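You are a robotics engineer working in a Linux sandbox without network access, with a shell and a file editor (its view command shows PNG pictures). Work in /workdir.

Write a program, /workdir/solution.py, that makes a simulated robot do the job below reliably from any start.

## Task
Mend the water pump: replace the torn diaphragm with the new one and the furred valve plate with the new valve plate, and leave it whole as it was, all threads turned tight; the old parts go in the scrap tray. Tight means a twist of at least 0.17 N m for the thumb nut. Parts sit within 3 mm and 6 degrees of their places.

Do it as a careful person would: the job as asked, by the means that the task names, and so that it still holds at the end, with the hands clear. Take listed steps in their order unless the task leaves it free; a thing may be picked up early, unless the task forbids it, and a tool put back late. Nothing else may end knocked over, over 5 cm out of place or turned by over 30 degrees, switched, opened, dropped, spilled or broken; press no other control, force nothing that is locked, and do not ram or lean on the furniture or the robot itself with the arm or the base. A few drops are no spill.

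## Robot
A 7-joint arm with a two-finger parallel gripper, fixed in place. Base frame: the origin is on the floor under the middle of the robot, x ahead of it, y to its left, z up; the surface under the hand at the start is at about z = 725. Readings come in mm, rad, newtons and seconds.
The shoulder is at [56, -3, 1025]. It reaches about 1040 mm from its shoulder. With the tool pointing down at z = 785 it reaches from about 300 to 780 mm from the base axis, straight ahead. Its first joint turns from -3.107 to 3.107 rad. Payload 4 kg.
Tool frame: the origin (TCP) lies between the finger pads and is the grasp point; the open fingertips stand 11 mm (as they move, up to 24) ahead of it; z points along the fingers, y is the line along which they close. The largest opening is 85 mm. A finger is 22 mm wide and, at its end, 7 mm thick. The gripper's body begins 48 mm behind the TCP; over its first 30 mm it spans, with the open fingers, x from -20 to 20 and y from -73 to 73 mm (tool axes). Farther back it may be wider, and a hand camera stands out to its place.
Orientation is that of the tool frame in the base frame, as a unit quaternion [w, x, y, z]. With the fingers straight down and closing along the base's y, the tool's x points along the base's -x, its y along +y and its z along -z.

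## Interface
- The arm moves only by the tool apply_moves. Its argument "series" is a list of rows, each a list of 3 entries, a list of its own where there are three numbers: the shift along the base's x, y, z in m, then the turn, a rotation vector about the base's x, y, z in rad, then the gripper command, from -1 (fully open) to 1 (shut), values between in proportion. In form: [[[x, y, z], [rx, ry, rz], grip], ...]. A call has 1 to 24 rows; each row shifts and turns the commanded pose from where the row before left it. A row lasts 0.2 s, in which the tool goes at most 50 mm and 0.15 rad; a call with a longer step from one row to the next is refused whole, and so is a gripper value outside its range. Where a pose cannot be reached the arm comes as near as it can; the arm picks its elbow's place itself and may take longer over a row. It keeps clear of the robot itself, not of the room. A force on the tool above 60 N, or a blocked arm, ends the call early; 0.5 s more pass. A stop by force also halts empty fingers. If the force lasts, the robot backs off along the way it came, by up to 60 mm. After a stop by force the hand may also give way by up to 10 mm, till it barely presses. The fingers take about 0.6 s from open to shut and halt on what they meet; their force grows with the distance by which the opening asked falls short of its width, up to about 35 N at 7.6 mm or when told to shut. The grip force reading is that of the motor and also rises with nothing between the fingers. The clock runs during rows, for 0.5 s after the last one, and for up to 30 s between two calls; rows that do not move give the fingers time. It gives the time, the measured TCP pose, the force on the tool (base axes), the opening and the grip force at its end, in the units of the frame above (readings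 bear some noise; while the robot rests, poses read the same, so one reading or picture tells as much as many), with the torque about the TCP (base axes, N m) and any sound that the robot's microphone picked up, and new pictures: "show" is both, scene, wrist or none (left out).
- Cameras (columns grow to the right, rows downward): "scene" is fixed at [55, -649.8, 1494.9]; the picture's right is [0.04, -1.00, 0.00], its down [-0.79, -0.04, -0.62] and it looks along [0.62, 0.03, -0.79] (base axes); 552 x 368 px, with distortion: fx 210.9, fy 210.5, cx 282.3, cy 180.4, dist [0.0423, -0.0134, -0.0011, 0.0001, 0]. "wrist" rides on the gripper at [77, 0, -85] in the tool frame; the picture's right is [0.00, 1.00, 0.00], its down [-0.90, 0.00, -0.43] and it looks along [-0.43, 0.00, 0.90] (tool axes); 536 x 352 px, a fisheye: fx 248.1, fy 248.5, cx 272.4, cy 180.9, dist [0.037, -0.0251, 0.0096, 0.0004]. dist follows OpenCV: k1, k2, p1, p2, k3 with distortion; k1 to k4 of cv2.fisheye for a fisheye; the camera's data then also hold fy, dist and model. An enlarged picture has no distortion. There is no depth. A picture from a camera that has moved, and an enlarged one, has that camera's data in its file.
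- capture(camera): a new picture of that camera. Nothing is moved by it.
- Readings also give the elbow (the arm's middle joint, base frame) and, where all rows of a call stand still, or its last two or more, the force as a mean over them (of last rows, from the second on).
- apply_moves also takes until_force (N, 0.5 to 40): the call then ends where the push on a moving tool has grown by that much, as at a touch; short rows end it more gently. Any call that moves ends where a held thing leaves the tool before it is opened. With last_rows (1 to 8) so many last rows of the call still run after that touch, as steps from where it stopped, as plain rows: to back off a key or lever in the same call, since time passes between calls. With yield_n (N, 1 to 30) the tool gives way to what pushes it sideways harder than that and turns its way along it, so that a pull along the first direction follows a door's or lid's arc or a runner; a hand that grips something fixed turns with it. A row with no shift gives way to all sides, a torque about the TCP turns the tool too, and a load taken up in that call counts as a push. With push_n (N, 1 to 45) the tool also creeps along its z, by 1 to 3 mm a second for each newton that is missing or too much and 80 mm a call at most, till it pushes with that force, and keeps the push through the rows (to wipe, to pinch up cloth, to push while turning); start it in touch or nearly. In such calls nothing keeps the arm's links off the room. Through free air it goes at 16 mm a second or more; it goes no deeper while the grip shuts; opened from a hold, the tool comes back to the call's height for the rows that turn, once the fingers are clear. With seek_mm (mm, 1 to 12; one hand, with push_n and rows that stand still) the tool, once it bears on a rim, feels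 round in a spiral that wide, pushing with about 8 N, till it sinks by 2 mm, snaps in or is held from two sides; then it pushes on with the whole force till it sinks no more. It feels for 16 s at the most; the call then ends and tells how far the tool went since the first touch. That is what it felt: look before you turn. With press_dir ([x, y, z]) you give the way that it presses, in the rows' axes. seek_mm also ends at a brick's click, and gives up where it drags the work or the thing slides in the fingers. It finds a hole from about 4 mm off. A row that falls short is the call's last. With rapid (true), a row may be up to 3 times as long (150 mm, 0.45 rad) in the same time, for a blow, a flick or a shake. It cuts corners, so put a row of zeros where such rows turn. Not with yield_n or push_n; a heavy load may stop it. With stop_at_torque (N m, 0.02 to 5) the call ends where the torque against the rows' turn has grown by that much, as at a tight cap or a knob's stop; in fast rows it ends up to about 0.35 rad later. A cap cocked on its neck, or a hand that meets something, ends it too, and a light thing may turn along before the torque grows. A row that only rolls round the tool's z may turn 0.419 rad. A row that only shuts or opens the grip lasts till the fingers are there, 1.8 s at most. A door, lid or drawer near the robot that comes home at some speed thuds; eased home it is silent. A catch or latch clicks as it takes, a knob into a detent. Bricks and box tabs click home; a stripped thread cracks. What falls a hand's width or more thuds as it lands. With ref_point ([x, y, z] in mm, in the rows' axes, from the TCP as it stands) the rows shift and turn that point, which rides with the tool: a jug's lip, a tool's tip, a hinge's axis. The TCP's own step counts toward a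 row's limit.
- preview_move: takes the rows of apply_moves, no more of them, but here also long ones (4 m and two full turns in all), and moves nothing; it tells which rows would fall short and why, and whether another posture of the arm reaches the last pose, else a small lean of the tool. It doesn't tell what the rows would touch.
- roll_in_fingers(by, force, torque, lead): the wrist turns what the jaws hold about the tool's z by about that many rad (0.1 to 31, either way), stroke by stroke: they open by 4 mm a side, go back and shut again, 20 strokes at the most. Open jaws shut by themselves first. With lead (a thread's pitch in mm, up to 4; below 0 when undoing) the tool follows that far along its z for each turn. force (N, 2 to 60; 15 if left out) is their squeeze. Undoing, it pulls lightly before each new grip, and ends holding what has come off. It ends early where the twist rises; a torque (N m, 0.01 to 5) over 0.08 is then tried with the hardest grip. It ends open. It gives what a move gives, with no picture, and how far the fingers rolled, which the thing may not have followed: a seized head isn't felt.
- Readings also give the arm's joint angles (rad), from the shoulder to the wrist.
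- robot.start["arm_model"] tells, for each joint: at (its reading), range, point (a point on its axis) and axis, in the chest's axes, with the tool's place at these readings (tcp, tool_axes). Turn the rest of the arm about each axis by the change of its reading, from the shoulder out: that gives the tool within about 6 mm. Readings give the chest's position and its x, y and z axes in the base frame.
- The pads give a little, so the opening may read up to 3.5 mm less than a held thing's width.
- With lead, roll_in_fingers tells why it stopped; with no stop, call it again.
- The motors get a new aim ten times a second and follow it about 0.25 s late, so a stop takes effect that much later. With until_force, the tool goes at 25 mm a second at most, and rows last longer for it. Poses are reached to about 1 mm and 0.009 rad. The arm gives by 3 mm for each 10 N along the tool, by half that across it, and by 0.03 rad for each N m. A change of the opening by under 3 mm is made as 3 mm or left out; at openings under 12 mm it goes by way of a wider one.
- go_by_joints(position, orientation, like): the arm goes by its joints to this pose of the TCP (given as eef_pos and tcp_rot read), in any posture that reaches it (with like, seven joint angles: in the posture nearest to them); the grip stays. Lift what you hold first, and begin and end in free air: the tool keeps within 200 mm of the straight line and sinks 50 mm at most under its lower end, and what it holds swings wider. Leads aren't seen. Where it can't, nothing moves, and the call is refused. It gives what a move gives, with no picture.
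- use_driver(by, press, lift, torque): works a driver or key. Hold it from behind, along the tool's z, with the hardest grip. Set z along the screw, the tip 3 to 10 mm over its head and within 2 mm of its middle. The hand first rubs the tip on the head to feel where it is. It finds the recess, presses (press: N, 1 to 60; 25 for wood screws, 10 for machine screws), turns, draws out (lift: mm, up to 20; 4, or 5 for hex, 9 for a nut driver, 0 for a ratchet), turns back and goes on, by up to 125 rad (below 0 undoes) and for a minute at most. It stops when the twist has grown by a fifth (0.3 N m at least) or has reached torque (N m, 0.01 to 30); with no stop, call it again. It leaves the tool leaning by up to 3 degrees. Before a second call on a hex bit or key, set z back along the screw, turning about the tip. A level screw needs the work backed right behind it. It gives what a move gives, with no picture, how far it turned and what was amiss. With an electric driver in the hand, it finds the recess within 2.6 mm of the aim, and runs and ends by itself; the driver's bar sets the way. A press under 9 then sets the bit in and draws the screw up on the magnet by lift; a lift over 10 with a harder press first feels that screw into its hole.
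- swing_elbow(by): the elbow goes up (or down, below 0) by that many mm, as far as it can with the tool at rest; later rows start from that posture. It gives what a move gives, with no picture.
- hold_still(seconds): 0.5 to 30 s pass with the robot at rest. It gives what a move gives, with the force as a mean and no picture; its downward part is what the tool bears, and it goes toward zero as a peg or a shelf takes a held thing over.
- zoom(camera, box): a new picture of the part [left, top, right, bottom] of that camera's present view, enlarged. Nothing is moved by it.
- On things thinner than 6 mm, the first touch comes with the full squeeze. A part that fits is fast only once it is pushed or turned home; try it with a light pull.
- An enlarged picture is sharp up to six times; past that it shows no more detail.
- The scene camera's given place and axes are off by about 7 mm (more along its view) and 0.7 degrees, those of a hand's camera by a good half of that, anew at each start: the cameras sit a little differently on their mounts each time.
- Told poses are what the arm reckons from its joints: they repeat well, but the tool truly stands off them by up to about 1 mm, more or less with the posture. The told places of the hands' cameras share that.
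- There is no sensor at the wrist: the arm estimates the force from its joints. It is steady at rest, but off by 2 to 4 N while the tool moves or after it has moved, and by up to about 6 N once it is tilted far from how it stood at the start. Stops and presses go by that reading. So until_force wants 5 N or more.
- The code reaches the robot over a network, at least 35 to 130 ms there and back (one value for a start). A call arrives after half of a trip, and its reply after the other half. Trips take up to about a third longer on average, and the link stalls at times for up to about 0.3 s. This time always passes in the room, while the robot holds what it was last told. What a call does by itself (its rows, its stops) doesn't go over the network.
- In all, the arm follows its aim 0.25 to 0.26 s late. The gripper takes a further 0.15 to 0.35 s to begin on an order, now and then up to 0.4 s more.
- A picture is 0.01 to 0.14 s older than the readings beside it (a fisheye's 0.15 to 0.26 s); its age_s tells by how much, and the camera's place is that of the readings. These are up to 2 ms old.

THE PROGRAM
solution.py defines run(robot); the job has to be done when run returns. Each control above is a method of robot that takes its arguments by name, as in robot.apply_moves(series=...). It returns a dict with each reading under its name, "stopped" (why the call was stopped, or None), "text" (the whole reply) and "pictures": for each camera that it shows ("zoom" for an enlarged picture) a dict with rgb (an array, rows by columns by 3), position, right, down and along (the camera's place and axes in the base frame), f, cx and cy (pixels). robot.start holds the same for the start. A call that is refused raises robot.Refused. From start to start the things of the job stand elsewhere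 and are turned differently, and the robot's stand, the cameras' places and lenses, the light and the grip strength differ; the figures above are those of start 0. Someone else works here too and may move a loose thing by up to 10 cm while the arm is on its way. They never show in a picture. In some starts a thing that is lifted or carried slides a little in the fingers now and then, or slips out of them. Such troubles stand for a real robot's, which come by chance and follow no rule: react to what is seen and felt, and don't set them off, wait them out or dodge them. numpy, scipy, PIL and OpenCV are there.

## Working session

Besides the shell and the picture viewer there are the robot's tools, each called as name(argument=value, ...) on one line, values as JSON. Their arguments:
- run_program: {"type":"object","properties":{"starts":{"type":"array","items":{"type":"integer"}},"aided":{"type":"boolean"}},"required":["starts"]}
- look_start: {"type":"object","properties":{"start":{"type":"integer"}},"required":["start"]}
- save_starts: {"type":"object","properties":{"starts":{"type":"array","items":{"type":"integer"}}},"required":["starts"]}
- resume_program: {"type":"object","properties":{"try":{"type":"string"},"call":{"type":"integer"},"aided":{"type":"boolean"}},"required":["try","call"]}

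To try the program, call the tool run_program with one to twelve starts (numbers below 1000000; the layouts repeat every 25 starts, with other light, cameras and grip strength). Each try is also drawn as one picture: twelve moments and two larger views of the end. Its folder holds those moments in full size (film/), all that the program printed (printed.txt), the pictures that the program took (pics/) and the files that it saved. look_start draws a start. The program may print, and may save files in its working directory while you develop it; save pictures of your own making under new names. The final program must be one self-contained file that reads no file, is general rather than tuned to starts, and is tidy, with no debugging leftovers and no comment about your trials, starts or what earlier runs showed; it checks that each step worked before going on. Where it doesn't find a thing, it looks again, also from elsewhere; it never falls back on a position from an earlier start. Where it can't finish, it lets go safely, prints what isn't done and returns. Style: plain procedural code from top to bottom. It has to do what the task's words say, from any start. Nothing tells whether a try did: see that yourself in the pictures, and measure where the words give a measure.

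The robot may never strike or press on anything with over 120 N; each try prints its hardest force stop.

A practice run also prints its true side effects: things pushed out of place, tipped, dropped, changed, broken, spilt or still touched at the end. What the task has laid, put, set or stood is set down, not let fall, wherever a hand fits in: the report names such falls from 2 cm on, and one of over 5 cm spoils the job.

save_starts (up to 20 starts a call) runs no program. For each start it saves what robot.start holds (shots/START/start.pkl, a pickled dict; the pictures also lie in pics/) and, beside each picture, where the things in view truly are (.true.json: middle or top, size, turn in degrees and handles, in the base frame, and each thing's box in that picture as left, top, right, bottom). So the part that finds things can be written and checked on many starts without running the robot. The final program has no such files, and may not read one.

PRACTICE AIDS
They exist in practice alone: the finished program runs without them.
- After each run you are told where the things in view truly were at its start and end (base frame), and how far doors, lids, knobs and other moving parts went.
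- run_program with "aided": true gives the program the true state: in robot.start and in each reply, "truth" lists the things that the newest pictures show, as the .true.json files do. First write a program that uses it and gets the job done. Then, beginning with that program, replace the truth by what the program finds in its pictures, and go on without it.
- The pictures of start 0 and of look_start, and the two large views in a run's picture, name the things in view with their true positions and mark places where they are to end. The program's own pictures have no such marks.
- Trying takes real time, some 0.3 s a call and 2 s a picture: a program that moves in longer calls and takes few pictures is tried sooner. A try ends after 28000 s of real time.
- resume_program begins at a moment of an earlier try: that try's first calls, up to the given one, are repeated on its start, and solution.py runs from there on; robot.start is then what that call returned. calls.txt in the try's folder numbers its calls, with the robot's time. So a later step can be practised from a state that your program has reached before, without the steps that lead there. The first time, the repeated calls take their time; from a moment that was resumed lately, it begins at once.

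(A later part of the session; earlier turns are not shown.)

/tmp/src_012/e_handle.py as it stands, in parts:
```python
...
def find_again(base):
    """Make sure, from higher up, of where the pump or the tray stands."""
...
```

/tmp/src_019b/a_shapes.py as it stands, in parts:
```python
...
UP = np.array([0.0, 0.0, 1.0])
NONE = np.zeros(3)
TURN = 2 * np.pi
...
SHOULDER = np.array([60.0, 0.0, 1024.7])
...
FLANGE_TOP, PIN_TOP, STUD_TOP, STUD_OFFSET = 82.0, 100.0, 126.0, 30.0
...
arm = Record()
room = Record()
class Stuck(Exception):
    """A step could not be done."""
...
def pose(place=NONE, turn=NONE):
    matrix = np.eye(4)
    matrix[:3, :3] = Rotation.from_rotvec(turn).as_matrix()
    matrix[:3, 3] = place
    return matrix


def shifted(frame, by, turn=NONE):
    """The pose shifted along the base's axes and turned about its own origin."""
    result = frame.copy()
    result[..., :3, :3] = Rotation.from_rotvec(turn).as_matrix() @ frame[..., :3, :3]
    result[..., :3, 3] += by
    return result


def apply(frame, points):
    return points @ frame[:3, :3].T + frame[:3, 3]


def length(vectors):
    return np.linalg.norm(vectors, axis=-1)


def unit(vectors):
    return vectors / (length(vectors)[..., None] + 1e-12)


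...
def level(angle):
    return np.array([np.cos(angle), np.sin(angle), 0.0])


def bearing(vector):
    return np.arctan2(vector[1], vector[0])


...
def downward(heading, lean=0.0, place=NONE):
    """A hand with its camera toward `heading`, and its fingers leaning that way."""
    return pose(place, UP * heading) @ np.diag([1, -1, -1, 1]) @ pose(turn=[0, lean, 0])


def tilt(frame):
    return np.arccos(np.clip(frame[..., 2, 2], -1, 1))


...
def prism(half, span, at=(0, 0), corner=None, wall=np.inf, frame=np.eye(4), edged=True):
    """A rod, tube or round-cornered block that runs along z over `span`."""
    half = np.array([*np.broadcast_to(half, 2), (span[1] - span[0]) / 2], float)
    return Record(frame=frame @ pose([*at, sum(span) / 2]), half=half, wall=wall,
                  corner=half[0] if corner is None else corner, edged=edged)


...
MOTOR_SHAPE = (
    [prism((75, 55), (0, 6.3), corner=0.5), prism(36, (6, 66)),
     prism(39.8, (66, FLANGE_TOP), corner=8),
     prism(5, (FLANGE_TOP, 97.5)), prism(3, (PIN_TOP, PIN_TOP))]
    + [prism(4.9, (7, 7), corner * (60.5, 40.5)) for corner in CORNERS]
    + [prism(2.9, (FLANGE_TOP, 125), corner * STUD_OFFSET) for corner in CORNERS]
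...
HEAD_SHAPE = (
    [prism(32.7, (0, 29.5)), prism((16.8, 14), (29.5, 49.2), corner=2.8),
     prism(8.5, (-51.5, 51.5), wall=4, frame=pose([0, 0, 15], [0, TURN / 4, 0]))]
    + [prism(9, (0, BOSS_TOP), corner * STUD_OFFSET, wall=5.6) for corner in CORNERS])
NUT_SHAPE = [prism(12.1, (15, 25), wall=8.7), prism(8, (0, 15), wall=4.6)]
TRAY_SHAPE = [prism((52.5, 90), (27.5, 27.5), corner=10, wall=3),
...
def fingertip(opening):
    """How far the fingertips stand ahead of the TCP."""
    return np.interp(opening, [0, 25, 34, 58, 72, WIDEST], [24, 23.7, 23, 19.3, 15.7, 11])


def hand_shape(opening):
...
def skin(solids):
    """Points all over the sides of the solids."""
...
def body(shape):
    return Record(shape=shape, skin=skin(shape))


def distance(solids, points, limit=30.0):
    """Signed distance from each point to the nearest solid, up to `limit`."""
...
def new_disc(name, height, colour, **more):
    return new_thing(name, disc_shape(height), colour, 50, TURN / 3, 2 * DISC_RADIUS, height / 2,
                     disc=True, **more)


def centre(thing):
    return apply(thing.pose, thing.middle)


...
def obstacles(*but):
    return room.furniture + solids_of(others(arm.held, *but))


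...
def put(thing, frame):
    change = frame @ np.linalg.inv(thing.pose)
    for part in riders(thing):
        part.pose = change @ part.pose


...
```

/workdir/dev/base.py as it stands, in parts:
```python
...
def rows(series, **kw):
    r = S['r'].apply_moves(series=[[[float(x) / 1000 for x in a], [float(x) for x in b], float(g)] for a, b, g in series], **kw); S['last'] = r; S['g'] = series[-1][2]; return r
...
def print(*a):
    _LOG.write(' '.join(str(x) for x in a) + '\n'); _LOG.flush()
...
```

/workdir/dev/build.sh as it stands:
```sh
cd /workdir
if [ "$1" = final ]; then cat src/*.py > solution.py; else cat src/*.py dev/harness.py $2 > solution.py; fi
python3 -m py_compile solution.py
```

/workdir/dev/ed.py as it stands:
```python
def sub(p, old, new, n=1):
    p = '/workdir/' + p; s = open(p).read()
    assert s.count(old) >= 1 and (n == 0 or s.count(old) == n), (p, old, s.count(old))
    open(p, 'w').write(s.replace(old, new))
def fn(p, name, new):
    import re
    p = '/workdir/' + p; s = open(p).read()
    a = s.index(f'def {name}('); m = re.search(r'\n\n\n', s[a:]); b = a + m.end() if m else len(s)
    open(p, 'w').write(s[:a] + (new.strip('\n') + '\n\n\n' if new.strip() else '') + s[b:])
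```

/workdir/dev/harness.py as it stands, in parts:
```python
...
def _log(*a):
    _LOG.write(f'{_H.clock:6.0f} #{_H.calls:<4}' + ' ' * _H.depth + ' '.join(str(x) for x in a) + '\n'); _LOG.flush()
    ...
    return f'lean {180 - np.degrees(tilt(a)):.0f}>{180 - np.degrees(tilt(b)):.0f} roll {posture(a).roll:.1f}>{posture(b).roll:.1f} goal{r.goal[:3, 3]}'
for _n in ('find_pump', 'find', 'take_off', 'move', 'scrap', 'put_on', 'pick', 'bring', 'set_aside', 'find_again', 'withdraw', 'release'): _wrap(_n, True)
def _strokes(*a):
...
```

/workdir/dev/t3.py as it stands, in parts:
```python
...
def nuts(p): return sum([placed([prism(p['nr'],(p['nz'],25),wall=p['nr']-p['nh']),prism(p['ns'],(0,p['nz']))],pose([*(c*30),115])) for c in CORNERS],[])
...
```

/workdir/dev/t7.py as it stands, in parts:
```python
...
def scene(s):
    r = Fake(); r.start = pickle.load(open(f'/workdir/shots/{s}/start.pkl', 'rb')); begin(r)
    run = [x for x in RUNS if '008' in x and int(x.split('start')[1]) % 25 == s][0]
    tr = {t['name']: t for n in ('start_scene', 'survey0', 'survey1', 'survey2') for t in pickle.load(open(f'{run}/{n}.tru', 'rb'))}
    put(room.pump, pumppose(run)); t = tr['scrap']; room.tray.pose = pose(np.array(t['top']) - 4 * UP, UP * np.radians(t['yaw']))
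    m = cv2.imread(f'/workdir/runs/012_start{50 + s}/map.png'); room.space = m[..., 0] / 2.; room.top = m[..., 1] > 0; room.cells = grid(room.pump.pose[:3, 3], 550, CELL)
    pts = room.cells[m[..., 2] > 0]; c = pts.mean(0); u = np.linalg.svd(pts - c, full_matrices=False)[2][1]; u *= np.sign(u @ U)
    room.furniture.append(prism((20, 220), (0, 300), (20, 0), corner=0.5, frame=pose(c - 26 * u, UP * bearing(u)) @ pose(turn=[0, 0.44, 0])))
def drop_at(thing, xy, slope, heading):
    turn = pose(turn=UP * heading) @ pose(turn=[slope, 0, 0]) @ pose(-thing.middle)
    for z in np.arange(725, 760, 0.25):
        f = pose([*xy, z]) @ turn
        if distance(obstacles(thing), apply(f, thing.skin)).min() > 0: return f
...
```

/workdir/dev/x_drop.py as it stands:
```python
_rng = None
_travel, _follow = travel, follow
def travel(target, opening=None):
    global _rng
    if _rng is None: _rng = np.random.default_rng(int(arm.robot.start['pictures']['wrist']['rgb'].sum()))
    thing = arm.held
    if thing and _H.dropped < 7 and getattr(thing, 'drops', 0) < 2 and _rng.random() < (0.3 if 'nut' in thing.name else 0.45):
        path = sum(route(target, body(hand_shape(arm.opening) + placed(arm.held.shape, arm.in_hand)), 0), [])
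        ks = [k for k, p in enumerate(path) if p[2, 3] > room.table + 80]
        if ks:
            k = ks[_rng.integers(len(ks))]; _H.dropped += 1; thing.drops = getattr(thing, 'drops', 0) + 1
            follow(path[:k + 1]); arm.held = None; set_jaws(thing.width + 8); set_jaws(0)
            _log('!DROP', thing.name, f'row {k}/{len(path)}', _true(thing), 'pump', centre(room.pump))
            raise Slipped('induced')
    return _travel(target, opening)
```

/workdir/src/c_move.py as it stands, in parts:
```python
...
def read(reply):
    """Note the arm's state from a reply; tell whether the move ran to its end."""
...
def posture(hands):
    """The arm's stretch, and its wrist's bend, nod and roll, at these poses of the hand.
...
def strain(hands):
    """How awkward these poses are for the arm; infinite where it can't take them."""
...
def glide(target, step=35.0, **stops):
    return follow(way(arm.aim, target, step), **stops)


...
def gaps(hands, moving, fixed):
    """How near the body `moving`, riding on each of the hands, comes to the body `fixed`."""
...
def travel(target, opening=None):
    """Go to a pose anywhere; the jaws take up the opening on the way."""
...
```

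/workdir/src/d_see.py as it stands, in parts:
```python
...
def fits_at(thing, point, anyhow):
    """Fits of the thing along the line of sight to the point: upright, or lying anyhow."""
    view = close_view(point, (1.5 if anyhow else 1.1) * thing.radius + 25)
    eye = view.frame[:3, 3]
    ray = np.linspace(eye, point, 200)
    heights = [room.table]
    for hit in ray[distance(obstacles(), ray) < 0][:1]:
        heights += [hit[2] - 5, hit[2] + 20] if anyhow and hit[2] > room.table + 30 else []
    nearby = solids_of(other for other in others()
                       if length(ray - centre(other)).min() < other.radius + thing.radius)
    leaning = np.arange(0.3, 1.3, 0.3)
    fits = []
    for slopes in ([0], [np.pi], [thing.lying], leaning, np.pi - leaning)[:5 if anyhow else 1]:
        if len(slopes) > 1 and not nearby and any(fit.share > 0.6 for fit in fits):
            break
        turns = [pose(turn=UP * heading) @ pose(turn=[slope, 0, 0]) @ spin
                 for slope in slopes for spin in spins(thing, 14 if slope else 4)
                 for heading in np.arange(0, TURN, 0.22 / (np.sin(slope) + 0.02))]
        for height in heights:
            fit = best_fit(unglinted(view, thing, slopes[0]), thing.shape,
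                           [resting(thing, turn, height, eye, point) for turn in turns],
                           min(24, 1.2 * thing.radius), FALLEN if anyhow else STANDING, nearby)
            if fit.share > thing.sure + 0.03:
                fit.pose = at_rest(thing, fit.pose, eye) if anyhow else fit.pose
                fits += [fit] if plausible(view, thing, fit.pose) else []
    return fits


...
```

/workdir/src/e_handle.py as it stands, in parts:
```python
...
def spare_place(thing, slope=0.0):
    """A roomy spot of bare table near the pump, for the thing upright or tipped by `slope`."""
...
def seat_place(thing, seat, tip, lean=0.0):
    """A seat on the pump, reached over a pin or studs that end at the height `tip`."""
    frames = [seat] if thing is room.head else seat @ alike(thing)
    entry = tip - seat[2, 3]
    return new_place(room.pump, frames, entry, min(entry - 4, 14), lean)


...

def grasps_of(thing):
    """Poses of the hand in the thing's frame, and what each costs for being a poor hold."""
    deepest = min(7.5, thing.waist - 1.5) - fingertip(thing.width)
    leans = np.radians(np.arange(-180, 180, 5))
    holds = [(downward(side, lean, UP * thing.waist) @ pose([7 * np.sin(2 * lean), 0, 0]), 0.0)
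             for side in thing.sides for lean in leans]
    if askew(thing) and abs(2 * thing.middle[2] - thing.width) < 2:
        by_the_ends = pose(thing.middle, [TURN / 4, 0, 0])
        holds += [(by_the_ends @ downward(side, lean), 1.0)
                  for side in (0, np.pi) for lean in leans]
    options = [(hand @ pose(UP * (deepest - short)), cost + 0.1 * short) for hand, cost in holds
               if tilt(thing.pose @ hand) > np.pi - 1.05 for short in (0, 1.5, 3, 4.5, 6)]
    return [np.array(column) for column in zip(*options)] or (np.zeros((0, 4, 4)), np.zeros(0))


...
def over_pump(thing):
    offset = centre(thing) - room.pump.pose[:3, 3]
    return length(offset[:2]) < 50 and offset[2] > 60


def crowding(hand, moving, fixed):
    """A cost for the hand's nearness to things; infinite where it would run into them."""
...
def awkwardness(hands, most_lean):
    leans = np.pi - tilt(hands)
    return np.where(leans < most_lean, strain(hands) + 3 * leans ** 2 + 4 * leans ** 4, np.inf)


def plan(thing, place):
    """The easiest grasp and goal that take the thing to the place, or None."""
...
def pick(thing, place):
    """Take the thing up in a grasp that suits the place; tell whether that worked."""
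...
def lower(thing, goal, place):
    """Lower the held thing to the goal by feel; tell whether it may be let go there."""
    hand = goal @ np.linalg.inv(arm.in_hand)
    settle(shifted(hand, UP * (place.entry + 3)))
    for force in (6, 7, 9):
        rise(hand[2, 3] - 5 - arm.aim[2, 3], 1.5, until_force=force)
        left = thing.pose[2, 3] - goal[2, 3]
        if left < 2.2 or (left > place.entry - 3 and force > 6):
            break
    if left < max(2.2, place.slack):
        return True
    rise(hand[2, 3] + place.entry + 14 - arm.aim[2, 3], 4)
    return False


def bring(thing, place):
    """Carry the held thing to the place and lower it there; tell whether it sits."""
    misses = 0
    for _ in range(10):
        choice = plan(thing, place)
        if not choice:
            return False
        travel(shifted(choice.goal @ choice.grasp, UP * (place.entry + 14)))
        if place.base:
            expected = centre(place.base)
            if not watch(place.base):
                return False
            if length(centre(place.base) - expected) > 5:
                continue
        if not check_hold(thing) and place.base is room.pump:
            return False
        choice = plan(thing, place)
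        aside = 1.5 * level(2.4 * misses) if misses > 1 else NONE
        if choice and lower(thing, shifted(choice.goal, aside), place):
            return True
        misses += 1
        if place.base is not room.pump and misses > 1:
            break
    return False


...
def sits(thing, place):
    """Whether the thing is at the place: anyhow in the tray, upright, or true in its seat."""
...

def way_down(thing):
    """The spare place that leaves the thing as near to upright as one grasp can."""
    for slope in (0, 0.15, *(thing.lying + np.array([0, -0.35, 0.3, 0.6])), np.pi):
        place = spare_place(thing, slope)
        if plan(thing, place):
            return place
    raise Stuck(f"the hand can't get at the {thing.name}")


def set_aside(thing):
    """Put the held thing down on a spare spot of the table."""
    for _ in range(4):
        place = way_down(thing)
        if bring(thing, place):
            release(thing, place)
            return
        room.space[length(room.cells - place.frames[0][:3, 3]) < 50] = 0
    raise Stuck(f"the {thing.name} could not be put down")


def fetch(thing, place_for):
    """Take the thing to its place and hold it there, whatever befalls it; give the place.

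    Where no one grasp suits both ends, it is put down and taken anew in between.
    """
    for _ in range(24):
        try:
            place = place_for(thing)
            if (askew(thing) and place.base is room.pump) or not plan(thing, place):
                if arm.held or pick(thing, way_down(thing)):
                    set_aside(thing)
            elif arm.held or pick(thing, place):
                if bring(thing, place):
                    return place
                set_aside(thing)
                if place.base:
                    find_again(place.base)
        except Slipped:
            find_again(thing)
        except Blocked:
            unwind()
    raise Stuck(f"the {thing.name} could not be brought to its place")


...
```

```bash
cd /workdir && sed -i '34s/\.T))$/.T)/' dev/t21.py && time python3 dev/t21.py nz
```

```text
0.722 px=74.34 py=54.38 pz=9.43 sx=60.10 sy=40.06 sz=10.73 sr=4.70 mr=35.93 fh=39.84 fz0=64.81 fc=8.13 hr=32.80 hz=29.51 bx=16.84 by=13.91 bz=48.34 nr=12.05 nz=25.00 kr=3.36 [ 0.08 -0.81 -2.48]
0.746 px=74.38 py=54.44 pz=9.28 sx=60.13 sy=40.08 sz=10.67 sr=4.71 mr=36.13 fh=39.85 fz0=63.94 fc=8.20 hr=32.87 hz=29.47 bx=16.87 by=13.89 bz=48.15 nr=12.02 nz=25.00 kr=3.34 [ 0.09 -0.72 -2.47]
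0.747 px=74.41 py=54.47 pz=9.16 sx=60.14 sy=40.09 sz=10.61 sr=4.71 mr=36.19 fh=39.86 fz0=63.40 fc=8.22 hr=32.89 hz=29.48 bx=16.88 by=13.89 bz=48.09 nr=12.00 nz=25.00 kr=3.34 [ 0.11 -0.7  -2.46]
0.747 px=74.43 py=54.49 pz=9.08 sx=60.16 sy=40.10 sz=10.53 sr=4.71 mr=36.22 fh=39.85 fz0=63.06 fc=8.20 hr=32.90 hz=29.47 bx=16.89 by=13.89 bz=48.07 nr=11.99 nz=25.00 kr=3.34 [ 0.12 -0.68 -2.45]
0.747 px=74.45 py=54.50 pz=9.02 sx=60.16 sy=40.11 sz=10.49 sr=4.71 mr=36.16 fh=39.85 fz0=62.81 fc=8.17 hr=32.91 hz=29.45 bx=16.89 by=13.89 bz=48.06 nr=11.98 nz=25.00 kr=3.34 [ 0.12 -0.66 -2.44]
0.748 px=74.46 py=54.51 pz=8.97 sx=60.17 sy=40.11 sz=10.46 sr=4.71 mr=36.15 fh=39.84 fz0=62.63 fc=8.15 hr=32.92 hz=29.44 bx=16.89 by=13.89 bz=48.06 nr=11.98 nz=25.00 kr=3.34 [ 0.12 -0.65 -2.44]
real	1m40.788s
user	3m18.214s
sys	0m1.399s
```

```bash
cd /workdir && python3 - <<'EOF'
exec(open('dev/ed.py').read())
sub('src/a_shapes.py', '''    [prism((75, 55), (0, 6.3), corner=0.5), prism(36, (6, 66)),
     prism(39.8, (66, FLANGE_TOP), corner=8),''', '''    [prism((74.5, 54.5), (0, 9.5), corner=0.5), prism(36, (9.2, 64)),
     prism(39.8, (64, FLANGE_TOP), corner=8),''')
sub('src/a_shapes.py', "prism(4.9, (7, 7), corner * (60.5, 40.5))", "prism(4.7, (10.5, 10.5), corner * (60, 40))")
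sub('src/a_shapes.py', "[prism(32.7, (0, 29.5)), prism((16.8, 14), (29.5, 49.2), corner=2.8),", "[prism(32.9, (0, 29.5)), prism((16.9, 13.9), (29.5, 48.3), corner=2.8),")
sub('src/a_shapes.py', "prism(12.1, (15, 25), wall=8.7)", "prism(12, (15, 25), wall=8.6)")
sub('src/e_handle.py', "min(entry - 4, 14), lean)", "min(entry - 4.2, 14), lean)")
sub('src/e_handle.py', "if left < 2.2 or (left > place.entry - 3 and force > 6):", "if left < min(2.2, place.slack) or (left > place.entry - 4 and force > 6):")
sub('src/e_handle.py', "if left < max(2.2, place.slack):", "if left < place.slack:")
sub('src/e_handle.py', '''        aside = 1.5 * level(2.4 * misses) if misses > 1 else NONE
''', '''        aside = -0.8 * np.sqrt(misses) * level(bearing(arm.aim[:3, 0]) + 2.4 * (misses - 1))
''')
sub('src/e_handle.py', '''    """Carry the held thing to the place and lower it there; tell whether it sits."""''', '''    """Carry the held thing to the place and lower it there; tell whether it sits.

    After a miss it tries round in a spiral, first the way that the camera looks.
    """''')
EOF
cat dev/t7.py | head -30
cat > dev/t22.py <<'EOF'
from t7 import *
scene(1); th = room.nuts[3]; th.on = None
put(room.pump, pose([363.1, -533.2, 725], UP * np.radians(-135.6)))
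z = unit(np.array([-.42, .87, .25])); th.pose = pose([322.7, -560.8, 745.5], unit(np.cross(UP, z)) * np.arccos(z[2])) @ pose(-th.middle)
g, c = grasps_of(th); H = th.pose @ g; a = awkwardness(H, np.pi); fixed = body(obstacles())
print(len(g), np.isfinite(a).sum())
for op in (14, 8):
    mv = body(hand_shape(th.width + op)); rows = []
    for k in range(len(g)):
        t, ab, be = gaps([H[k], shifted(H[k], UP * 6), H[k] @ pose(-UP * 30)], mv, fixed); rows.append((min(t + .7, ab, be), t, ab, be, c[k], a[k], 180 - np.degrees(tilt(H[k])), posture(H[k]).nod, posture(H[k]).roll, posture(H[k]).stretch))
    rows.sort(reverse=True); print(np.array(rows[:8])); print(np.array([r for r in rows if np.isfinite(r[5])][:4]))
EOF
cd dev && python3 t22.py
```

```text
exec(open('/workdir/dev/off.py').read())
class Fake: pass
def scene(s):
    r = Fake(); r.start = pickle.load(open(f'/workdir/shots/{s}/start.pkl', 'rb')); begin(r)
    run = [x for x in RUNS if '008' in x and int(x.split('start')[1]) % 25 == s][0]
    tr = {t['name']: t for n in ('start_scene', 'survey0', 'survey1', 'survey2') for t in pickle.load(open(f'{run}/{n}.tru', 'rb'))}
    put(room.pump, pumppose(run)); t = tr['scrap']; room.tray.pose = pose(np.array(t['top']) - 4 * UP, UP * np.radians(t['yaw']))
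    m = cv2.imread(f'/workdir/runs/012_start{50 + s}/map.png'); room.space = m[..., 0] / 2.; room.top = m[..., 1] > 0; room.cells = grid(room.pump.pose[:3, 3], 550, CELL)
    pts = room.cells[m[..., 2] > 0]; c = pts.mean(0); u = np.linalg.svd(pts - c, full_matrices=False)[2][1]; u *= np.sign(u @ U)
    room.furniture.append(prism((20, 220), (0, 300), (20, 0), corner=0.5, frame=pose(c - 26 * u, UP * bearing(u)) @ pose(turn=[0, 0.44, 0])))
def drop_at(thing, xy, slope, heading):
    turn = pose(turn=UP * heading) @ pose(turn=[slope, 0, 0]) @ pose(-thing.middle)
    for z in np.arange(725, 760, 0.25):
        f = pose([*xy, z]) @ turn
        if distance(obstacles(thing), apply(f, thing.skin)).min() > 0: return f
if __name__ == '__main__':
    rng = np.random.default_rng(int(sys.argv[1])); kind, slope = sys.argv[2], float(sys.argv[3])
    for s in range(12):
        scene(s); out = []
        th = room.nuts[0] if kind == 'nut' else new_disc('d', 10, None); th.on = None
        while len(out) < 5:
            xy = room.pump.pose[:2, 3] + rng.normal(0, 130, 2); k = np.unravel_index(length(room.cells[..., :2] - xy).argmin(), room.top.shape)
            f = drop_at(th, xy, slope, rng.uniform(0, TURN)) if room.top[k] else None
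            if f is None: continue
            th.pose = f; t0 = time.time()
            try:
                pl = way_down(th); c = plan(th, pl); out.append(f'{np.degrees(tilt(pl.frames[0])):.0f}:{180 - np.degrees(tilt(f @ c.grasp)):.0f}>{180 - np.degrees(tilt(c.goal @ c.grasp)):.0f}{"E" * int(abs(c.grasp[2, 1]) > .5)} {time.time() - t0:.0f}s')
            except Stuck: out.append(f'STUCK u{(centre(th) - centre(room.pump)) @ U:.0f} v{(centre(th) - centre(room.pump)) @ V:.0f} {time.time() - t0:.0f}s')
        print(s, ' | '.join(out), flush=True)
1880 631
[[ -0.11  -0.81   4.25  10.83   1.6    1.76  33.71   1.66   1.8  712.95]
 [ -0.11  -0.81   4.25  10.83   1.6    1.68  33.71   1.66  -1.34 712.95]
 [ -0.84  -1.54   4.46  13.11   1.6    2.39  38.23   1.71   1.82 715.76]
 [ -0.84  -1.54   4.46  13.11   1.6    2.3   38.23   1.71  -1.32 715.76]
 [ -1.36  -2.06   3.6   10.83   1.45   1.76  33.71   1.66   1.8  712.46]
 [ -1.36  -2.06   3.6   10.83   1.45   1.68  33.71   1.66  -1.34 712.46]
 [ -1.51  -2.21   3.79  15.58   1.6    3.21  42.85   1.76   1.84 718.86]
 [ -1.51  -2.21   3.79  15.58   1.6    3.11  42.85   1.76  -1.3  718.86]]
[[ -0.11  -0.81   4.25  10.83   1.6    1.76  33.71   1.66   1.8  712.95]
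 [ -0.11  -0.81   4.25  10.83   1.6    1.68  33.71   1.66  -1.34 712.95]
 [ -0.84  -1.54   4.46  13.11   1.6    2.39  38.23   1.71   1.82 715.76]
 [ -0.84  -1.54   4.46  13.11   1.6    2.3   38.23   1.71  -1.32 715.76]]
[[ -0.04  -0.74   2.25  12.45   1.6    1.68  33.71   1.66  -1.34 712.95]
 [ -0.04  -0.74   2.25  12.45   1.6    1.76  33.71   1.66   1.8  712.95]
 [ -0.72  -1.42   2.25  14.69   1.6    2.3   38.23   1.71  -1.32 715.76]
 [ -0.72  -1.42   2.25  14.69   1.6    2.39  38.23   1.71   1.82 715.76]
 [ -1.28  -1.98   2.25  12.35   1.45   1.76  33.71   1.66   1.8  712.46]
 [ -1.28  -1.98   2.25  12.35   1.45   1.68  33.71   1.66  -1.34 712.46]
 [ -1.36  -2.06   2.25  16.84   1.6    3.11  42.85   1.76  -1.3  718.86]
 [ -1.36  -2.06   2.25  16.84   1.6    3.21  42.85   1.76   1.84 718.86]]
[[ -0.04  -0.74   2.25  12.45   1.6    1.68  33.71   1.66  -1.34 712.95]
 [ -0.04  -0.74   2.25  12.45   1.6    1.76  33.71   1.66   1.8  712.95]
 [ -0.72  -1.42   2.25  14.69   1.6    2.3   38.23   1.71  -1.32 715.76]
 [ -0.72  -1.42   2.25  14.69   1.6    2.39  38.23   1.71   1.82 715.76]]
```

```bash
cd /workdir && python3 - <<'EOF'
exec(open('dev/ed.py').read())
sub('src/e_handle.py', '''        by_the_ends = pose(thing.middle, [TURN / 4, 0, 0])
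        holds += [(by_the_ends @ downward(side, lean), 1.0)
                  for side in (0, np.pi) for lean in leans]
''', '''        by_the_ends = pose(thing.middle, UP * bearing(thing.pose[2])) @ pose(turn=[0, TURN / 4, 0])
        holds += [(by_the_ends @ leaning(side, lean), 1.0)
                  for side in (TURN / 4, -TURN / 4) for lean in leans]
''')
sub('src/e_handle.py', '''    holds = [(downward(side, lean, UP * thing.waist) @ pose([7 * np.sin(2 * lean), 0, 0]), 0.0)
''', '''    holds = [(pose(UP * thing.waist) @ leaning(side, lean), 0.0)
''')
sub('src/e_handle.py', '''def grasps_of(thing):''', '''def leaning(heading, lean):
    """A leaning hand, moved over so that its pads' lower corners do the holding."""
    return downward(heading, lean) @ pose([7 * np.sin(2 * lean), 0, 0])


def grasps_of(thing):''')
sub('src/d_see.py', "leaning = np.arange(0.3, 1.3, 0.3)", "propped = np.arange(0.3, 1.3, 0.3)")
sub('src/d_see.py', "[thing.lying], leaning, np.pi - leaning)", "[thing.lying], propped, np.pi - propped)")
EOF
cd dev && python3 t22.py | head -14
cat > t23.py <<'EOF'
from t7 import *
from multiprocessing import Pool
kind, slope, sigma = sys.argv[1], float(sys.argv[2]), float(sys.argv[3])
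def one(i):
    rng = np.random.default_rng(i); scene(i % 12)
    th = room.nuts[0] if kind == 'nut' else new_disc('d', 10, None); th.on = None
    if kind != 'nut':
        for n in room.nuts + [room.head]: n.on = None; n.pose = spare_place(n).frames[0]
    while True:
        xy = room.pump.pose[:2, 3] + rng.normal(0, sigma, 2); k = np.unravel_index(length(room.cells[..., :2] - xy).argmin(), room.top.shape)
        f = drop_at(th, xy, slope, rng.uniform(0, TURN)) if room.top[k] else None
        if f is not None and apply(f, th.skin)[:, 2].min() < 736: break
    th.pose = f; t0 = time.time(); d = centre(th) - centre(room.pump)
    try: way_down(th); r = 'ok'
    except Stuck:
        r = 'STUCK'
        if 'plan_nudge' in globals():
            for k in range(3):
                n = plan_nudge(th)
                if n is None: break
                th.pose = shifted(th.pose, n.shift); r = f'nudged{k + 1}+STUCK'
                try: way_down(th); r = f'nudged{k + 1}'; break
                except Stuck: pass
    return r, f'u{d @ U:.0f} v{d @ V:.0f} r{length(d[:2]):.0f} out{length((centre(th) - SHOULDER)[:2]):.0f} {time.time() - t0:.0f}s'
res = Pool(4).map(one, range(int(sys.argv[4])))
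print(sum(r[0] == 'ok' for r in res), len(res), [' '.join(r) for r in res if r[0] != 'ok'])
EOF
nproc; time OMP_NUM_THREADS=1 python3 t23.py nut 1.31 65 48;  time OMP_NUM_THREADS=1 python3 t23.py disc 0 70 48
```

```text
1880 635
[[  2.06   1.36   3.09  17.72   1.6     inf  56.27   1.96   1.83 728.25]
 [  2.06   1.36   3.09  16.21   1.6     inf  56.27   1.96  -1.31 728.25]
 [  1.75   1.75   1.75  14.68   1.6     inf  51.52   1.88  -1.3  724.45]
 [  1.75   1.75   1.75  14.68   1.6     inf  51.52   1.88   1.84 724.45]
 [  1.23   0.53   1.94  16.91   1.45    inf  56.27   1.95   1.84 727.69]
 [  1.23   0.53   1.94  16.36   1.45    inf  56.27   1.95  -1.3  727.69]
 [  0.69   0.69   0.69  13.98   1.45    inf  51.52   1.87  -1.3  723.9 ]
 [  0.69   0.69   0.69  13.98   1.45    inf  51.52   1.87   1.85 723.9 ]]
[[ -0.25  -0.25  -0.25   9.47   1.6    2.97  42.13   1.75  -1.31 717.63]
 [ -0.25  -0.25  -0.25   9.47   1.6    3.06  42.13   1.75   1.83 717.63]
 [ -0.82  -0.82  -0.82   7.16   1.6    2.28  37.53   1.7    1.81 714.67]
 [ -0.82  -0.82  -0.82   7.16   1.6    2.19  37.53   1.7   -1.33 714.67]]
[[  1.94   1.66   1.94  17.5    1.6     inf  56.27   1.96   1.83 728.25]
2
43 48 ['STUCK u-56 v2 r56 out484 28s', 'STUCK u-63 v29 r69 out481 28s', 'STUCK u-14 v-47 r49 out663 18s', 'STUCK u-80 v-9 r81 out468 27s', 'STUCK u-79 v33 r86 out415 14s']
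46 48 ['STUCK u67 v22 r71 out675 12s', 'STUCK u67 v-36 r76 out658 14s']
real	1m5.955s
user	1m54.135s
sys	0m1.114s

real	0m32.200s
user	1m1.121s
sys	0m0.589s
```

```bash
cd /workdir && python3 - <<'EOF'
exec(open('dev/ed.py').read())
fn('src/e_handle.py', 'way_down', '''
def way_down(thing):
    """The spare place that leaves the thing as near to upright as one grasp can, or None."""
    for slope in (0, 0.15, *(thing.lying + np.array([0, -0.35, 0.3, 0.6])), np.pi):
        place = spare_place(thing, slope)
        if plan(thing, place):
            return place
    return None


def plan_nudge(thing):
    """A level stroke of the shut fingers that pushes the thing toward open table, or None."""
    fingers, fixed, everything = body(hand_shape(0)), body(obstacles(thing)), body(obstacles())
    points = apply(thing.pose, thing.skin)
    foot = np.append(centre(thing)[:2], points[:, 2].min())
    walls = fixed.skin[fixed.skin[:, 2] > foot[2] + 12]
    turns = np.array([pose(turn=lean * level(axis)) @ downward(heading, 0, UP * fingertip(0))
                      for lean in (0.01, 0.2, 0.4, 0.65) for axis in np.arange(8) * TURN / 8
                      for heading in np.arange(12) * TURN / 12])
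    costs, strokes = awkwardness(turns + pose(foot) - np.eye(4), np.pi), []
    for angle in np.arange(16) * TURN / 16:
        shift, left = 45 * level(angle), level(angle + TURN / 4)
        track = points + UP * 3 + shift * np.linspace(0.2, 1, 5)[:, None, None]
        if (distance(fixed.shape, track).min() < -1
                or not room.top[length(room.cells - foot - shift) < 30].all()):
            continue
        space = min(80, length((walls - foot - shift)[:, :2]).min())
        behind = foot - (thing.radius + 14) * level(angle)
        strokes += [(cost - 0.05 * (space - abs(aside) - up), shift, turn,
                     behind + aside * left + UP * up)
                    for turn, cost in zip(turns, costs) if cost < np.inf for aside in (0, 10, -10)
                    for up in np.arange(6, np.ptp(points[:, 2]) - 1, 10)]
    for _, shift, turn, tip in sorted(strokes, key=lambda stroke: stroke[0])[:8000]:
        start = shifted(turn, tip)
        path = [shifted(start, shift * part) for part in np.linspace(0, 1.2, 7)]
        if (gaps(path[3:4], fingers, fixed) > 1.5 and strain(np.array(path)).max() < np.inf
                and crowding(start, fingers, everything) < np.inf
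                and gaps(path, fingers, fixed).min() > 1.5):
            return Record(start=start, end=path[-1], shift=shift)
    return None


def nudge(thing):
    """Push a thing out from where the fingers can't get round it."""
    stroke = plan_nudge(thing)
    if not stroke:
        raise Stuck(f"the hand can't get at the {thing.name}")
    travel(stroke.start @ pose(-UP * 60), 0)
    if glide(stroke.start, 3.5, until_force=6):
        glide(stroke.end, 3.5, until_force=7)
    glide(arm.aim @ pose(-UP * 60), 12)
    find_again(thing)
''')
sub('src/e_handle.py', '''        place = way_down(thing)
        if bring(thing, place):''', '''        place = way_down(thing)
        if not place:
            break
        if bring(thing, place):''')
sub('src/e_handle.py', '''                if arm.held or pick(thing, way_down(thing)):
                    set_aside(thing)
''', '''                spare = way_down(thing)
                if arm.held or (spare and pick(thing, spare)):
                    set_aside(thing)
                elif not spare:
                    nudge(thing)
''')
sub('dev/harness.py', "'withdraw', 'release')", "'withdraw', 'release', 'nudge')")
EOF
cd dev; time OMP_NUM_THREADS=1 python3 t23.py nut 1.31 55 60;  time OMP_NUM_THREADS=1 python3 t23.py disc 0 70 48
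```

```text
60 60 []
48 48 []
real	1m41.150s
user	3m16.412s
sys	0m2.084s

real	0m35.664s
user	1m7.614s
sys	0m0.708s
```

```bash
cd /workdir/dev && cat >> t7.py <<'EOF'
EOF
python3 - <<'EOF'
exec(open('/workdir/dev/ed.py').read())
sub('dev/t7.py', "class Fake: pass\n", '''class Fake: pass
_way_down = way_down
def way_down(th):
    p = _way_down(th)
    if not p: raise Stuck('x')
    return p
''')
EOF
time OMP_NUM_THREADS=1 python3 t23.py nut 1.31 55 60;  time OMP_NUM_THREADS=1 python3 t23.py disc 0 70 48
```

```text
51 60 ['nudged1 u65 v-11 r66 out646 41s', 'nudged1 u30 v56 r63 out725 43s', 'STUCK u-53 v24 r58 out491 62s', 'nudged1 u-74 v-14 r76 out501 51s', 'STUCK u53 v17 r56 out662 53s', 'STUCK u52 v-29 r60 out642 52s', 'nudged1 u-67 v28 r72 out426 54s', 'STUCK u-42 v-23 r47 out509 51s', 'STUCK u-46 v-21 r50 out466 51s']
46 48 ['nudged1 u67 v22 r71 out713 21s', 'nudged1 u67 v-36 r76 out677 22s']
real	2m50.668s
user	5m32.038s
sys	0m1.988s

real	0m43.027s
user	1m22.883s
sys	0m0.630s
```

```bash
cd /workdir && cat >> dev/x_drop.py <<'EOF'
_find_again2 = find_again
def find_again(thing):
    _find_again2(thing)
    if getattr(thing, 'drops', 0) > getattr(thing, 'seen_drops', 0):
        thing.seen_drops = thing.drops
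        if not over_pump(thing) and thing is not room.head and length((centre(thing) - centre(room.pump))[:2]) < 130 and _rng.random() < 0.5 and plan_nudge(thing):
            _log('!NUDGE forced'); nudge(thing)
EOF
sh dev/build.sh dev dev/x_drop.py
```

```text
(no output)
```

run_program(starts=[150,151,152,153,154,155,156,157,159,160], aided=true)

```text
start 150: the program ran to its end; ended at 1901 s after 769 calls; force stops 0; side effects: none; picture: runs/021_start150/film.png
truly, at the start (base frame, mm): new diaphragm middle [389.0, -599.0, 730.0], turned -156.0 degrees; new valve plate middle [450.0, -671.0, 731.0], turned -175.0 degrees; pump head middle [470.0, -499.0, 832.0], turned -135.0 degrees; thumb nut middle [470.0, -456.0, 852.0], turned -135.0 degrees; thumb nut middle [513.0, -499.0, 852.0], turned -135.0 degrees; thumb nut middle [428.0, -499.0, 852.0], turned -135.0 degrees; thumb nut middle [470.0, -541.0, 852.0], turned -135.0 degrees; scrap top [258.0, -711.0, 729.0], turned -135.0 degrees; pump motor middle [470.0, -499.0, 788.0], turned -135.0 degrees
truly, at the end (base frame, mm): pump head middle [471.0, -499.0, 832.0], turned -135.0 degrees; thumb nut middle [470.0, -456.0, 852.0], turned -60.0 degrees; thumb nut middle [513.0, -498.0, 852.0], turned 1.0 degrees; thumb nut middle [428.0, -498.0, 852.0], turned -41.0 degrees; thumb nut middle [470.0, -541.0, 852.0], turned 0.0 degrees; torn diaphragm middle [270.0, -723.0, 734.0], turned -8.0 degrees; furred valve plate middle [222.0, -676.0, 735.0], turned -165.0 degrees; scrap top [258.0, -711.0, 729.0], turned -135.0 degrees; scrap tray middle [258.0, -711.0, 739.0], turned -135.0 degrees; pump motor middle [470.0, -498.0, 788.0], turned -135.0 degrees
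The pump is mended.

start 151: the program ran to its end; ended at 1126 s after 543 calls; force stops 0; side effects: wp nut0 was dropped, not set down; wp head was dropped, not set down; picture: runs/021_start151/film.png
truly, at the start (base frame, mm): new diaphragm middle [252.0, -616.0, 730.0], turned -115.0 degrees; new valve plate middle [193.0, -519.0, 731.0], turned -74.0 degrees; pump head middle [364.0, -534.0, 832.0], turned -135.0 degrees; thumb nut middle [364.0, -491.0, 852.0], turned -135.0 degrees; thumb nut middle [407.0, -534.0, 852.0], turned -135.0 degrees; thumb nut middle [322.0, -534.0, 852.0], turned -135.0 degrees; thumb nut middle [364.0, -576.0, 852.0], turned -135.0 degrees; scrap top [152.0, -746.0, 729.0], turned -135.0 degrees; pump motor middle [364.0, -534.0, 788.0], turned -135.0 degrees
truly, at the end (base frame, mm): pump head middle [365.0, -533.0, 832.0], turned -135.0 degrees; thumb nut middle [265.0, -400.0, 737.0], turned -151.0 degrees; thumb nut middle [449.0, -354.0, 737.0], turned 2.0 degrees; thumb nut middle [238.0, -387.0, 736.0], turned -87.0 degrees; thumb nut middle [337.0, -359.0, 737.0], turned 2.0 degrees; torn diaphragm middle [165.0, -759.0, 734.0], turned -165.0 degrees; furred valve plate middle [117.0, -711.0, 735.0], turned -165.0 degrees; scrap top [152.0, -746.0, 729.0], turned -135.0 degrees; pump motor middle [364.0, -534.0, 788.0], turned -135.0 degrees
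Stopped: the hand can't get at the thumb nut. Not done: put the thumb nuts back and turn them tight; see that the old parts still lie in the scrap tray.

start 152: the program ran to its end; ended at 407 s after 179 calls; force stops 0; side effects: none; picture: runs/021_start152/film.png
truly, at the start (base frame, mm): new diaphragm middle [216.0, -585.0, 730.0], turned 72.0 degrees; new valve plate middle [177.0, -472.0, 731.0], turned -108.0 degrees; pump head middle [329.0, -499.0, 832.0], turned -135.0 degrees; thumb nut middle [329.0, -456.0, 852.0], turned -135.0 degrees; thumb nut middle [371.0, -499.0, 852.0], turned -135.0 degrees; thumb nut middle [286.0, -499.0, 852.0], turned -135.0 degrees; thumb nut middle [329.0, -541.0, 852.0], turned -135.0 degrees; scrap top [117.0, -711.0, 729.0], turned -135.0 degrees; pump motor middle [329.0, -499.0, 788.0], turned -135.0 degrees; scrap tray middle [117.0, -711.0, 739.0], turned -135.0 degrees
truly, at the end (base frame, mm): new diaphragm middle [216.0, -585.0, 730.0], turned 72.0 degrees; new valve plate middle [177.0, -472.0, 731.0], turned -108.0 degrees; pump head middle [329.0, -499.0, 832.0], turned -135.0 degrees; thumb nut middle [468.0, -386.0, 737.0], turned 150.0 degrees; thumb nut middle [371.0, -499.0, 852.0], turned -135.0 degrees; thumb nut middle [287.0, -498.0, 852.0], turned -135.0 degrees; thumb nut middle [414.0, -321.0, 737.0], turned 42.0 degrees; scrap top [117.0, -711.0, 729.0], turned -135.0 degrees; pump motor middle [329.0, -499.0, 788.0], turned -135.0 degrees; red pipe middle [639.0, -112.0, 763.0], turned -135.0 degrees; red pipe middle [677.0, -151.0, 763.0], turned -135.0 degrees; pressure gauge middle [721.0, -194.0, 753.0], turned -135.0 degrees; parts board middle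 [700.0, -127.0, 735.0], turned -135.0 degrees; blue pipe middle [685.0, -66.0, 763.0], turned -135.0 degrees; blue pipe middle [723.0, -104.0, 763.0], turned -135.0 degrees; brass inlet cap middle [615.0, -14.0, 732.0], turned -135.0 degrees
Stopped: the arm's way is blocked. Not done: take off the thumb nuts and the pump head; lay the old valve plate and diaphragm in the scrap tray; fit the new diaphragm and valve plate; put the pump head back; put the thumb nuts back and turn them tight; see that the old parts still lie in the scrap tray.

start 153: the program ran to its end; ended at 1924 s after 827 calls; force stops 0; side effects: wp nut0 was dropped, not set down; wp nut1 was dropped, not set down; wp head was dropped, not set down; picture: runs/021_start153/film.png
truly, at the start (base frame, mm): new diaphragm middle [188.0, -549.0, 730.0], turned 49.0 degrees; new valve plate middle [560.0, -361.0, 731.0], turned 155.0 degrees; pump head middle [435.0, -463.0, 832.0], turned -135.0 degrees; thumb nut middle [435.0, -421.0, 852.0], turned -135.0 degrees; thumb nut middle [477.0, -463.0, 852.0], turned -135.0 degrees; thumb nut middle [392.0, -463.0, 852.0], turned -135.0 degrees; thumb nut middle [435.0, -506.0, 852.0], turned -135.0 degrees; scrap top [330.0, -673.0, 729.0], turned 97.0 degrees
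truly, at the end (base frame, mm): pump head middle [436.0, -464.0, 832.0], turned -137.0 degrees; thumb nut middle [437.0, -421.0, 852.0], turned -170.0 degrees; thumb nut middle [478.0, -464.0, 852.0], turned -173.0 degrees; thumb nut middle [393.0, -462.0, 852.0], turned -38.0 degrees; thumb nut middle [435.0, -506.0, 852.0], turned 95.0 degrees; torn diaphragm middle [380.0, -667.0, 734.0], turned -98.0 degrees; furred valve plate middle [313.0, -676.0, 735.0], turned -157.0 degrees; scrap top [330.0, -673.0, 729.0], turned 97.0 degrees; pump motor middle [436.0, -463.0, 788.0], turned -136.0 degrees; scrap tray middle [330.0, -673.0, 739.0], turned 97.0 degrees; leaflet middle [564.0, -756.0, 858.0], turned -135.0 degrees
The pump is mended.

start 154: the program ran to its end; ended at 1681 s after 786 calls; force stops 0; side effects: none; picture: runs/021_start154/film.png
truly, at the start (base frame, mm): new diaphragm middle [158.0, -595.0, 730.0], turned -156.0 degrees; new valve plate middle [249.0, -692.0, 731.0], turned 113.0 degrees; pump head middle [258.0, -499.0, 832.0], turned -135.0 degrees; thumb nut middle [258.0, -456.0, 852.0], turned -135.0 degrees; thumb nut middle [301.0, -499.0, 852.0], turned -135.0 degrees; thumb nut middle [216.0, -499.0, 852.0], turned -135.0 degrees; thumb nut middle [258.0, -541.0, 852.0], turned -135.0 degrees; scrap top [46.0, -711.0, 729.0], turned -135.0 degrees; pump motor middle [258.0, -499.0, 788.0], turned -135.0 degrees
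truly, at the end (base frame, mm): pump head middle [258.0, -497.0, 832.0], turned -136.0 degrees; thumb nut middle [259.0, -455.0, 852.0], turned -32.0 degrees; thumb nut middle [436.0, -516.0, 737.0], turned 29.0 degrees; thumb nut middle [443.0, -431.0, 737.0], turned 26.0 degrees; thumb nut middle [370.0, -357.0, 737.0], turned -69.0 degrees; torn diaphragm middle [81.0, -747.0, 734.0], turned -150.0 degrees; furred valve plate middle [33.0, -699.0, 735.0], turned -165.0 degrees; scrap top [46.0, -711.0, 729.0], turned -135.0 degrees; pump motor middle [258.0, -497.0, 788.0], turned -136.0 degrees; red pipe middle [606.0, -151.0, 763.0], turned -135.0 degrees; red pipe middle [568.0, -112.0, 763.0], turned -135.0 degrees
Stopped: the thumb nut could not be brought to its place. Not done: put the thumb nuts back and turn them tight; see that the old parts still lie in the scrap tray.

start 155: the program ran to its end; ended at 778 s after 286 calls; force stops 0; side effects: none; picture: runs/021_start155/film.png
truly, at the start (base frame, mm): new diaphragm middle [274.0, -629.0, 730.0], turned 30.0 degrees; new valve plate middle [429.0, -728.0, 731.0], turned -124.0 degrees; pump head middle [400.0, -569.0, 832.0], turned -135.0 degrees; thumb nut middle [400.0, -527.0, 852.0], turned -135.0 degrees; thumb nut middle [442.0, -569.0, 852.0], turned -135.0 degrees; thumb nut middle [357.0, -569.0, 852.0], turned -135.0 degrees; thumb nut middle [400.0, -612.0, 852.0], turned -135.0 degrees; scrap top [187.0, -781.0, 729.0], turned -135.0 degrees; pump motor middle [400.0, -569.0, 788.0], turned -135.0 degrees
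truly, at the end (base frame, mm): new diaphragm middle [274.0, -629.0, 730.0], turned 30.0 degrees; new valve plate middle [429.0, -728.0, 731.0], turned -124.0 degrees; thumb nut middle [527.0, -442.0, 737.0], turned -4.0 degrees; thumb nut middle [227.0, -524.0, 737.0], turned 2.0 degrees; thumb nut middle [369.0, -394.0, 737.0], turned 5.0 degrees; torn diaphragm middle [227.0, -807.0, 734.0], turned -166.0 degrees; furred valve plate middle [152.0, -747.0, 735.0], turned -165.0 degrees; scrap top [188.0, -782.0, 729.0], turned -135.0 degrees; scrap tray middle [188.0, -782.0, 739.0], turned -135.0 degrees; pump motor middle [400.0, -569.0, 788.0], turned -134.0 degrees; leaflet middle [560.0, -858.0, 858.0], turned -130.0 degrees
Stopped: the hand can't get at the torn diaphragm. Not done: lay the old valve plate and diaphragm in the scrap tray; fit the new diaphragm and valve plate; put the pump head back; put the thumb nuts back and turn them tight; see that the old parts still lie in the scrap tray.

start 156: the program ran to its end; ended at 1964 s after 893 calls; force stops 0; side effects: wp old valves was dropped, not set down; picture: runs/021_start156/film.png
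truly, at the start (base frame, mm): new diaphragm middle [154.0, -634.0, 730.0], turned 168.0 degrees; new valve plate middle [183.0, -477.0, 731.0], turned 86.0 degrees; pump head middle [293.0, -534.0, 832.0], turned -135.0 degrees; thumb nut middle [293.0, -491.0, 852.0], turned -135.0 degrees; thumb nut middle [336.0, -534.0, 852.0], turned -135.0 degrees; thumb nut middle [251.0, -534.0, 852.0], turned -135.0 degrees; thumb nut middle [293.0, -576.0, 852.0], turned -135.0 degrees; scrap top [81.0, -746.0, 729.0], turned -135.0 degrees; red pipe middle [603.0, -148.0, 763.0], turned -135.0 degrees; red pipe middle [641.0, -186.0, 763.0], turned -135.0 degrees; blue pipe middle [650.0, -101.0, 763.0], turned -135.0 degrees; brass inlet cap middle [580.0, -50.0, 732.0], turned -135.0 degrees; blue pipe middle [688.0, -139.0, 763.0], turned -135.0 degrees; pressure gauge middle [685.0, -230.0, 753.0], turned -135.0 degrees; parts board middle [665.0, -163.0, 735.0], turned -135.0 degrees
truly, at the end (base frame, mm): pump head middle [295.0, -535.0, 832.0], turned -136.0 degrees; thumb nut middle [296.0, -491.0, 852.0], turned 169.0 degrees; thumb nut middle [337.0, -535.0, 852.0], turned -95.0 degrees; thumb nut middle [252.0, -533.0, 852.0], turned -85.0 degrees; thumb nut middle [294.0, -576.0, 852.0], turned -32.0 degrees; torn diaphragm middle [88.0, -762.0, 734.0], turned 180.0 degrees; furred valve plate middle [41.0, -712.0, 735.0], turned -165.0 degrees; scrap top [75.0, -747.0, 729.0], turned -136.0 degrees; scrap tray middle [75.0, -747.0, 739.0], turned -136.0 degrees; pump motor middle [295.0, -534.0, 788.0], turned -136.0 degrees; leaflet middle [457.0, -764.0, 858.0], turned -123.0 degrees
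The pump is mended.

start 157: the program ran to its end; ended at 1871 s after 760 calls; force stops 0; side effects: wp old diaphragm was dropped, not set down; picture: runs/021_start157/film.png
truly, at the start (base frame, mm): new diaphragm middle [286.0, -329.0, 730.0], turned 104.0 degrees; new valve plate middle [249.0, -522.0, 731.0], turned -60.0 degrees; pump head middle [400.0, -428.0, 832.0], turned -135.0 degrees; thumb nut middle [400.0, -385.0, 852.0], turned -135.0 degrees; thumb nut middle [442.0, -428.0, 852.0], turned -135.0 degrees; thumb nut middle [357.0, -428.0, 852.0], turned -135.0 degrees; thumb nut middle [400.0, -470.0, 852.0], turned -135.0 degrees; scrap top [187.0, -640.0, 729.0], turned -135.0 degrees; pump motor middle [400.0, -428.0, 788.0], turned -135.0 degrees
truly, at the end (base frame, mm): pump head middle [401.0, -426.0, 832.0], turned -136.0 degrees; thumb nut middle [401.0, -383.0, 852.0], turned -18.0 degrees; thumb nut middle [443.0, -426.0, 852.0], turned -11.0 degrees; thumb nut middle [358.0, -425.0, 852.0], turned -14.0 degrees; thumb nut middle [400.0, -468.0, 852.0], turned -30.0 degrees; torn diaphragm middle [151.0, -604.0, 734.0], turned -120.0 degrees; furred valve plate middle [199.0, -653.0, 735.0], turned 64.0 degrees; scrap top [187.0, -640.0, 729.0], turned -135.0 degrees; scrap tray middle [187.0, -640.0, 739.0], turned -135.0 degrees; pump motor middle [400.0, -426.0, 788.0], turned -136.0 degrees
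The pump is mended.

start 159: the program ran to its end; ended at 1783 s after 736 calls; force stops 0; side effects: none; picture: runs/021_start159/film.png
truly, at the start (base frame, mm): new diaphragm middle [243.0, -601.0, 730.0], turned -38.0 degrees; new valve plate middle [102.0, -476.0, 731.0], turned 120.0 degrees; pump head middle [293.0, -463.0, 832.0], turned -135.0 degrees; thumb nut middle [293.0, -421.0, 852.0], turned -135.0 degrees; thumb nut middle [336.0, -463.0, 852.0], turned -135.0 degrees; thumb nut middle [251.0, -463.0, 852.0], turned -135.0 degrees; thumb nut middle [293.0, -506.0, 852.0], turned -135.0 degrees; scrap top [81.0, -675.0, 729.0], turned -135.0 degrees; pump motor middle [293.0, -463.0, 788.0], turned -135.0 degrees
truly, at the end (base frame, mm): pump head middle [292.0, -462.0, 832.0], turned -136.0 degrees; thumb nut middle [293.0, -419.0, 852.0], turned -36.0 degrees; thumb nut middle [335.0, -463.0, 852.0], turned 113.0 degrees; thumb nut middle [250.0, -461.0, 852.0], turned -33.0 degrees; thumb nut middle [292.0, -504.0, 852.0], turned 10.0 degrees; torn diaphragm middle [118.0, -712.0, 734.0], turned -150.0 degrees; furred valve plate middle [69.0, -664.0, 735.0], turned -165.0 degrees; scrap top [82.0, -675.0, 729.0], turned -135.0 degrees; scrap tray middle [82.0, -675.0, 739.0], turned -135.0 degrees; pump motor middle [293.0, -462.0, 788.0], turned -136.0 degrees; leaflet middle [394.0, -771.0, 858.0], turned -140.0 degrees
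The pump is mended.

start 160: the program ran to its end; ended at 1687 s after 703 calls; force stops 0; side effects: none; picture: runs/021_start160/film.png
truly, at the start (base frame, mm): new diaphragm middle [169.0, -412.0, 730.0], turned -65.0 degrees; new valve plate middle [435.0, -492.0, 731.0], turned 122.0 degrees; pump head middle [364.0, -392.0, 832.0], turned -135.0 degrees; thumb nut middle [364.0, -350.0, 852.0], turned -135.0 degrees; thumb nut middle [407.0, -392.0, 852.0], turned -135.0 degrees; thumb nut middle [322.0, -392.0, 852.0], turned -135.0 degrees; thumb nut middle [364.0, -435.0, 852.0], turned -135.0 degrees; scrap top [152.0, -605.0, 729.0], turned -135.0 degrees
truly, at the end (base frame, mm): pump head middle [363.0, -390.0, 832.0], turned -136.0 degrees; thumb nut middle [364.0, -348.0, 852.0], turned -69.0 degrees; thumb nut middle [405.0, -392.0, 852.0], turned -1.0 degrees; thumb nut middle [320.0, -390.0, 852.0], turned -63.0 degrees; thumb nut middle [362.0, -433.0, 852.0], turned 17.0 degrees; torn diaphragm middle [117.0, -570.0, 734.0], turned -165.0 degrees; furred valve plate middle [165.0, -617.0, 735.0], turned -135.0 degrees; scrap top [152.0, -605.0, 729.0], turned -135.0 degrees; scrap tray middle [152.0, -605.0, 739.0], turned -135.0 degrees; pump motor middle [363.0, -391.0, 788.0], turned -136.0 degrees
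The pump is mended.
```

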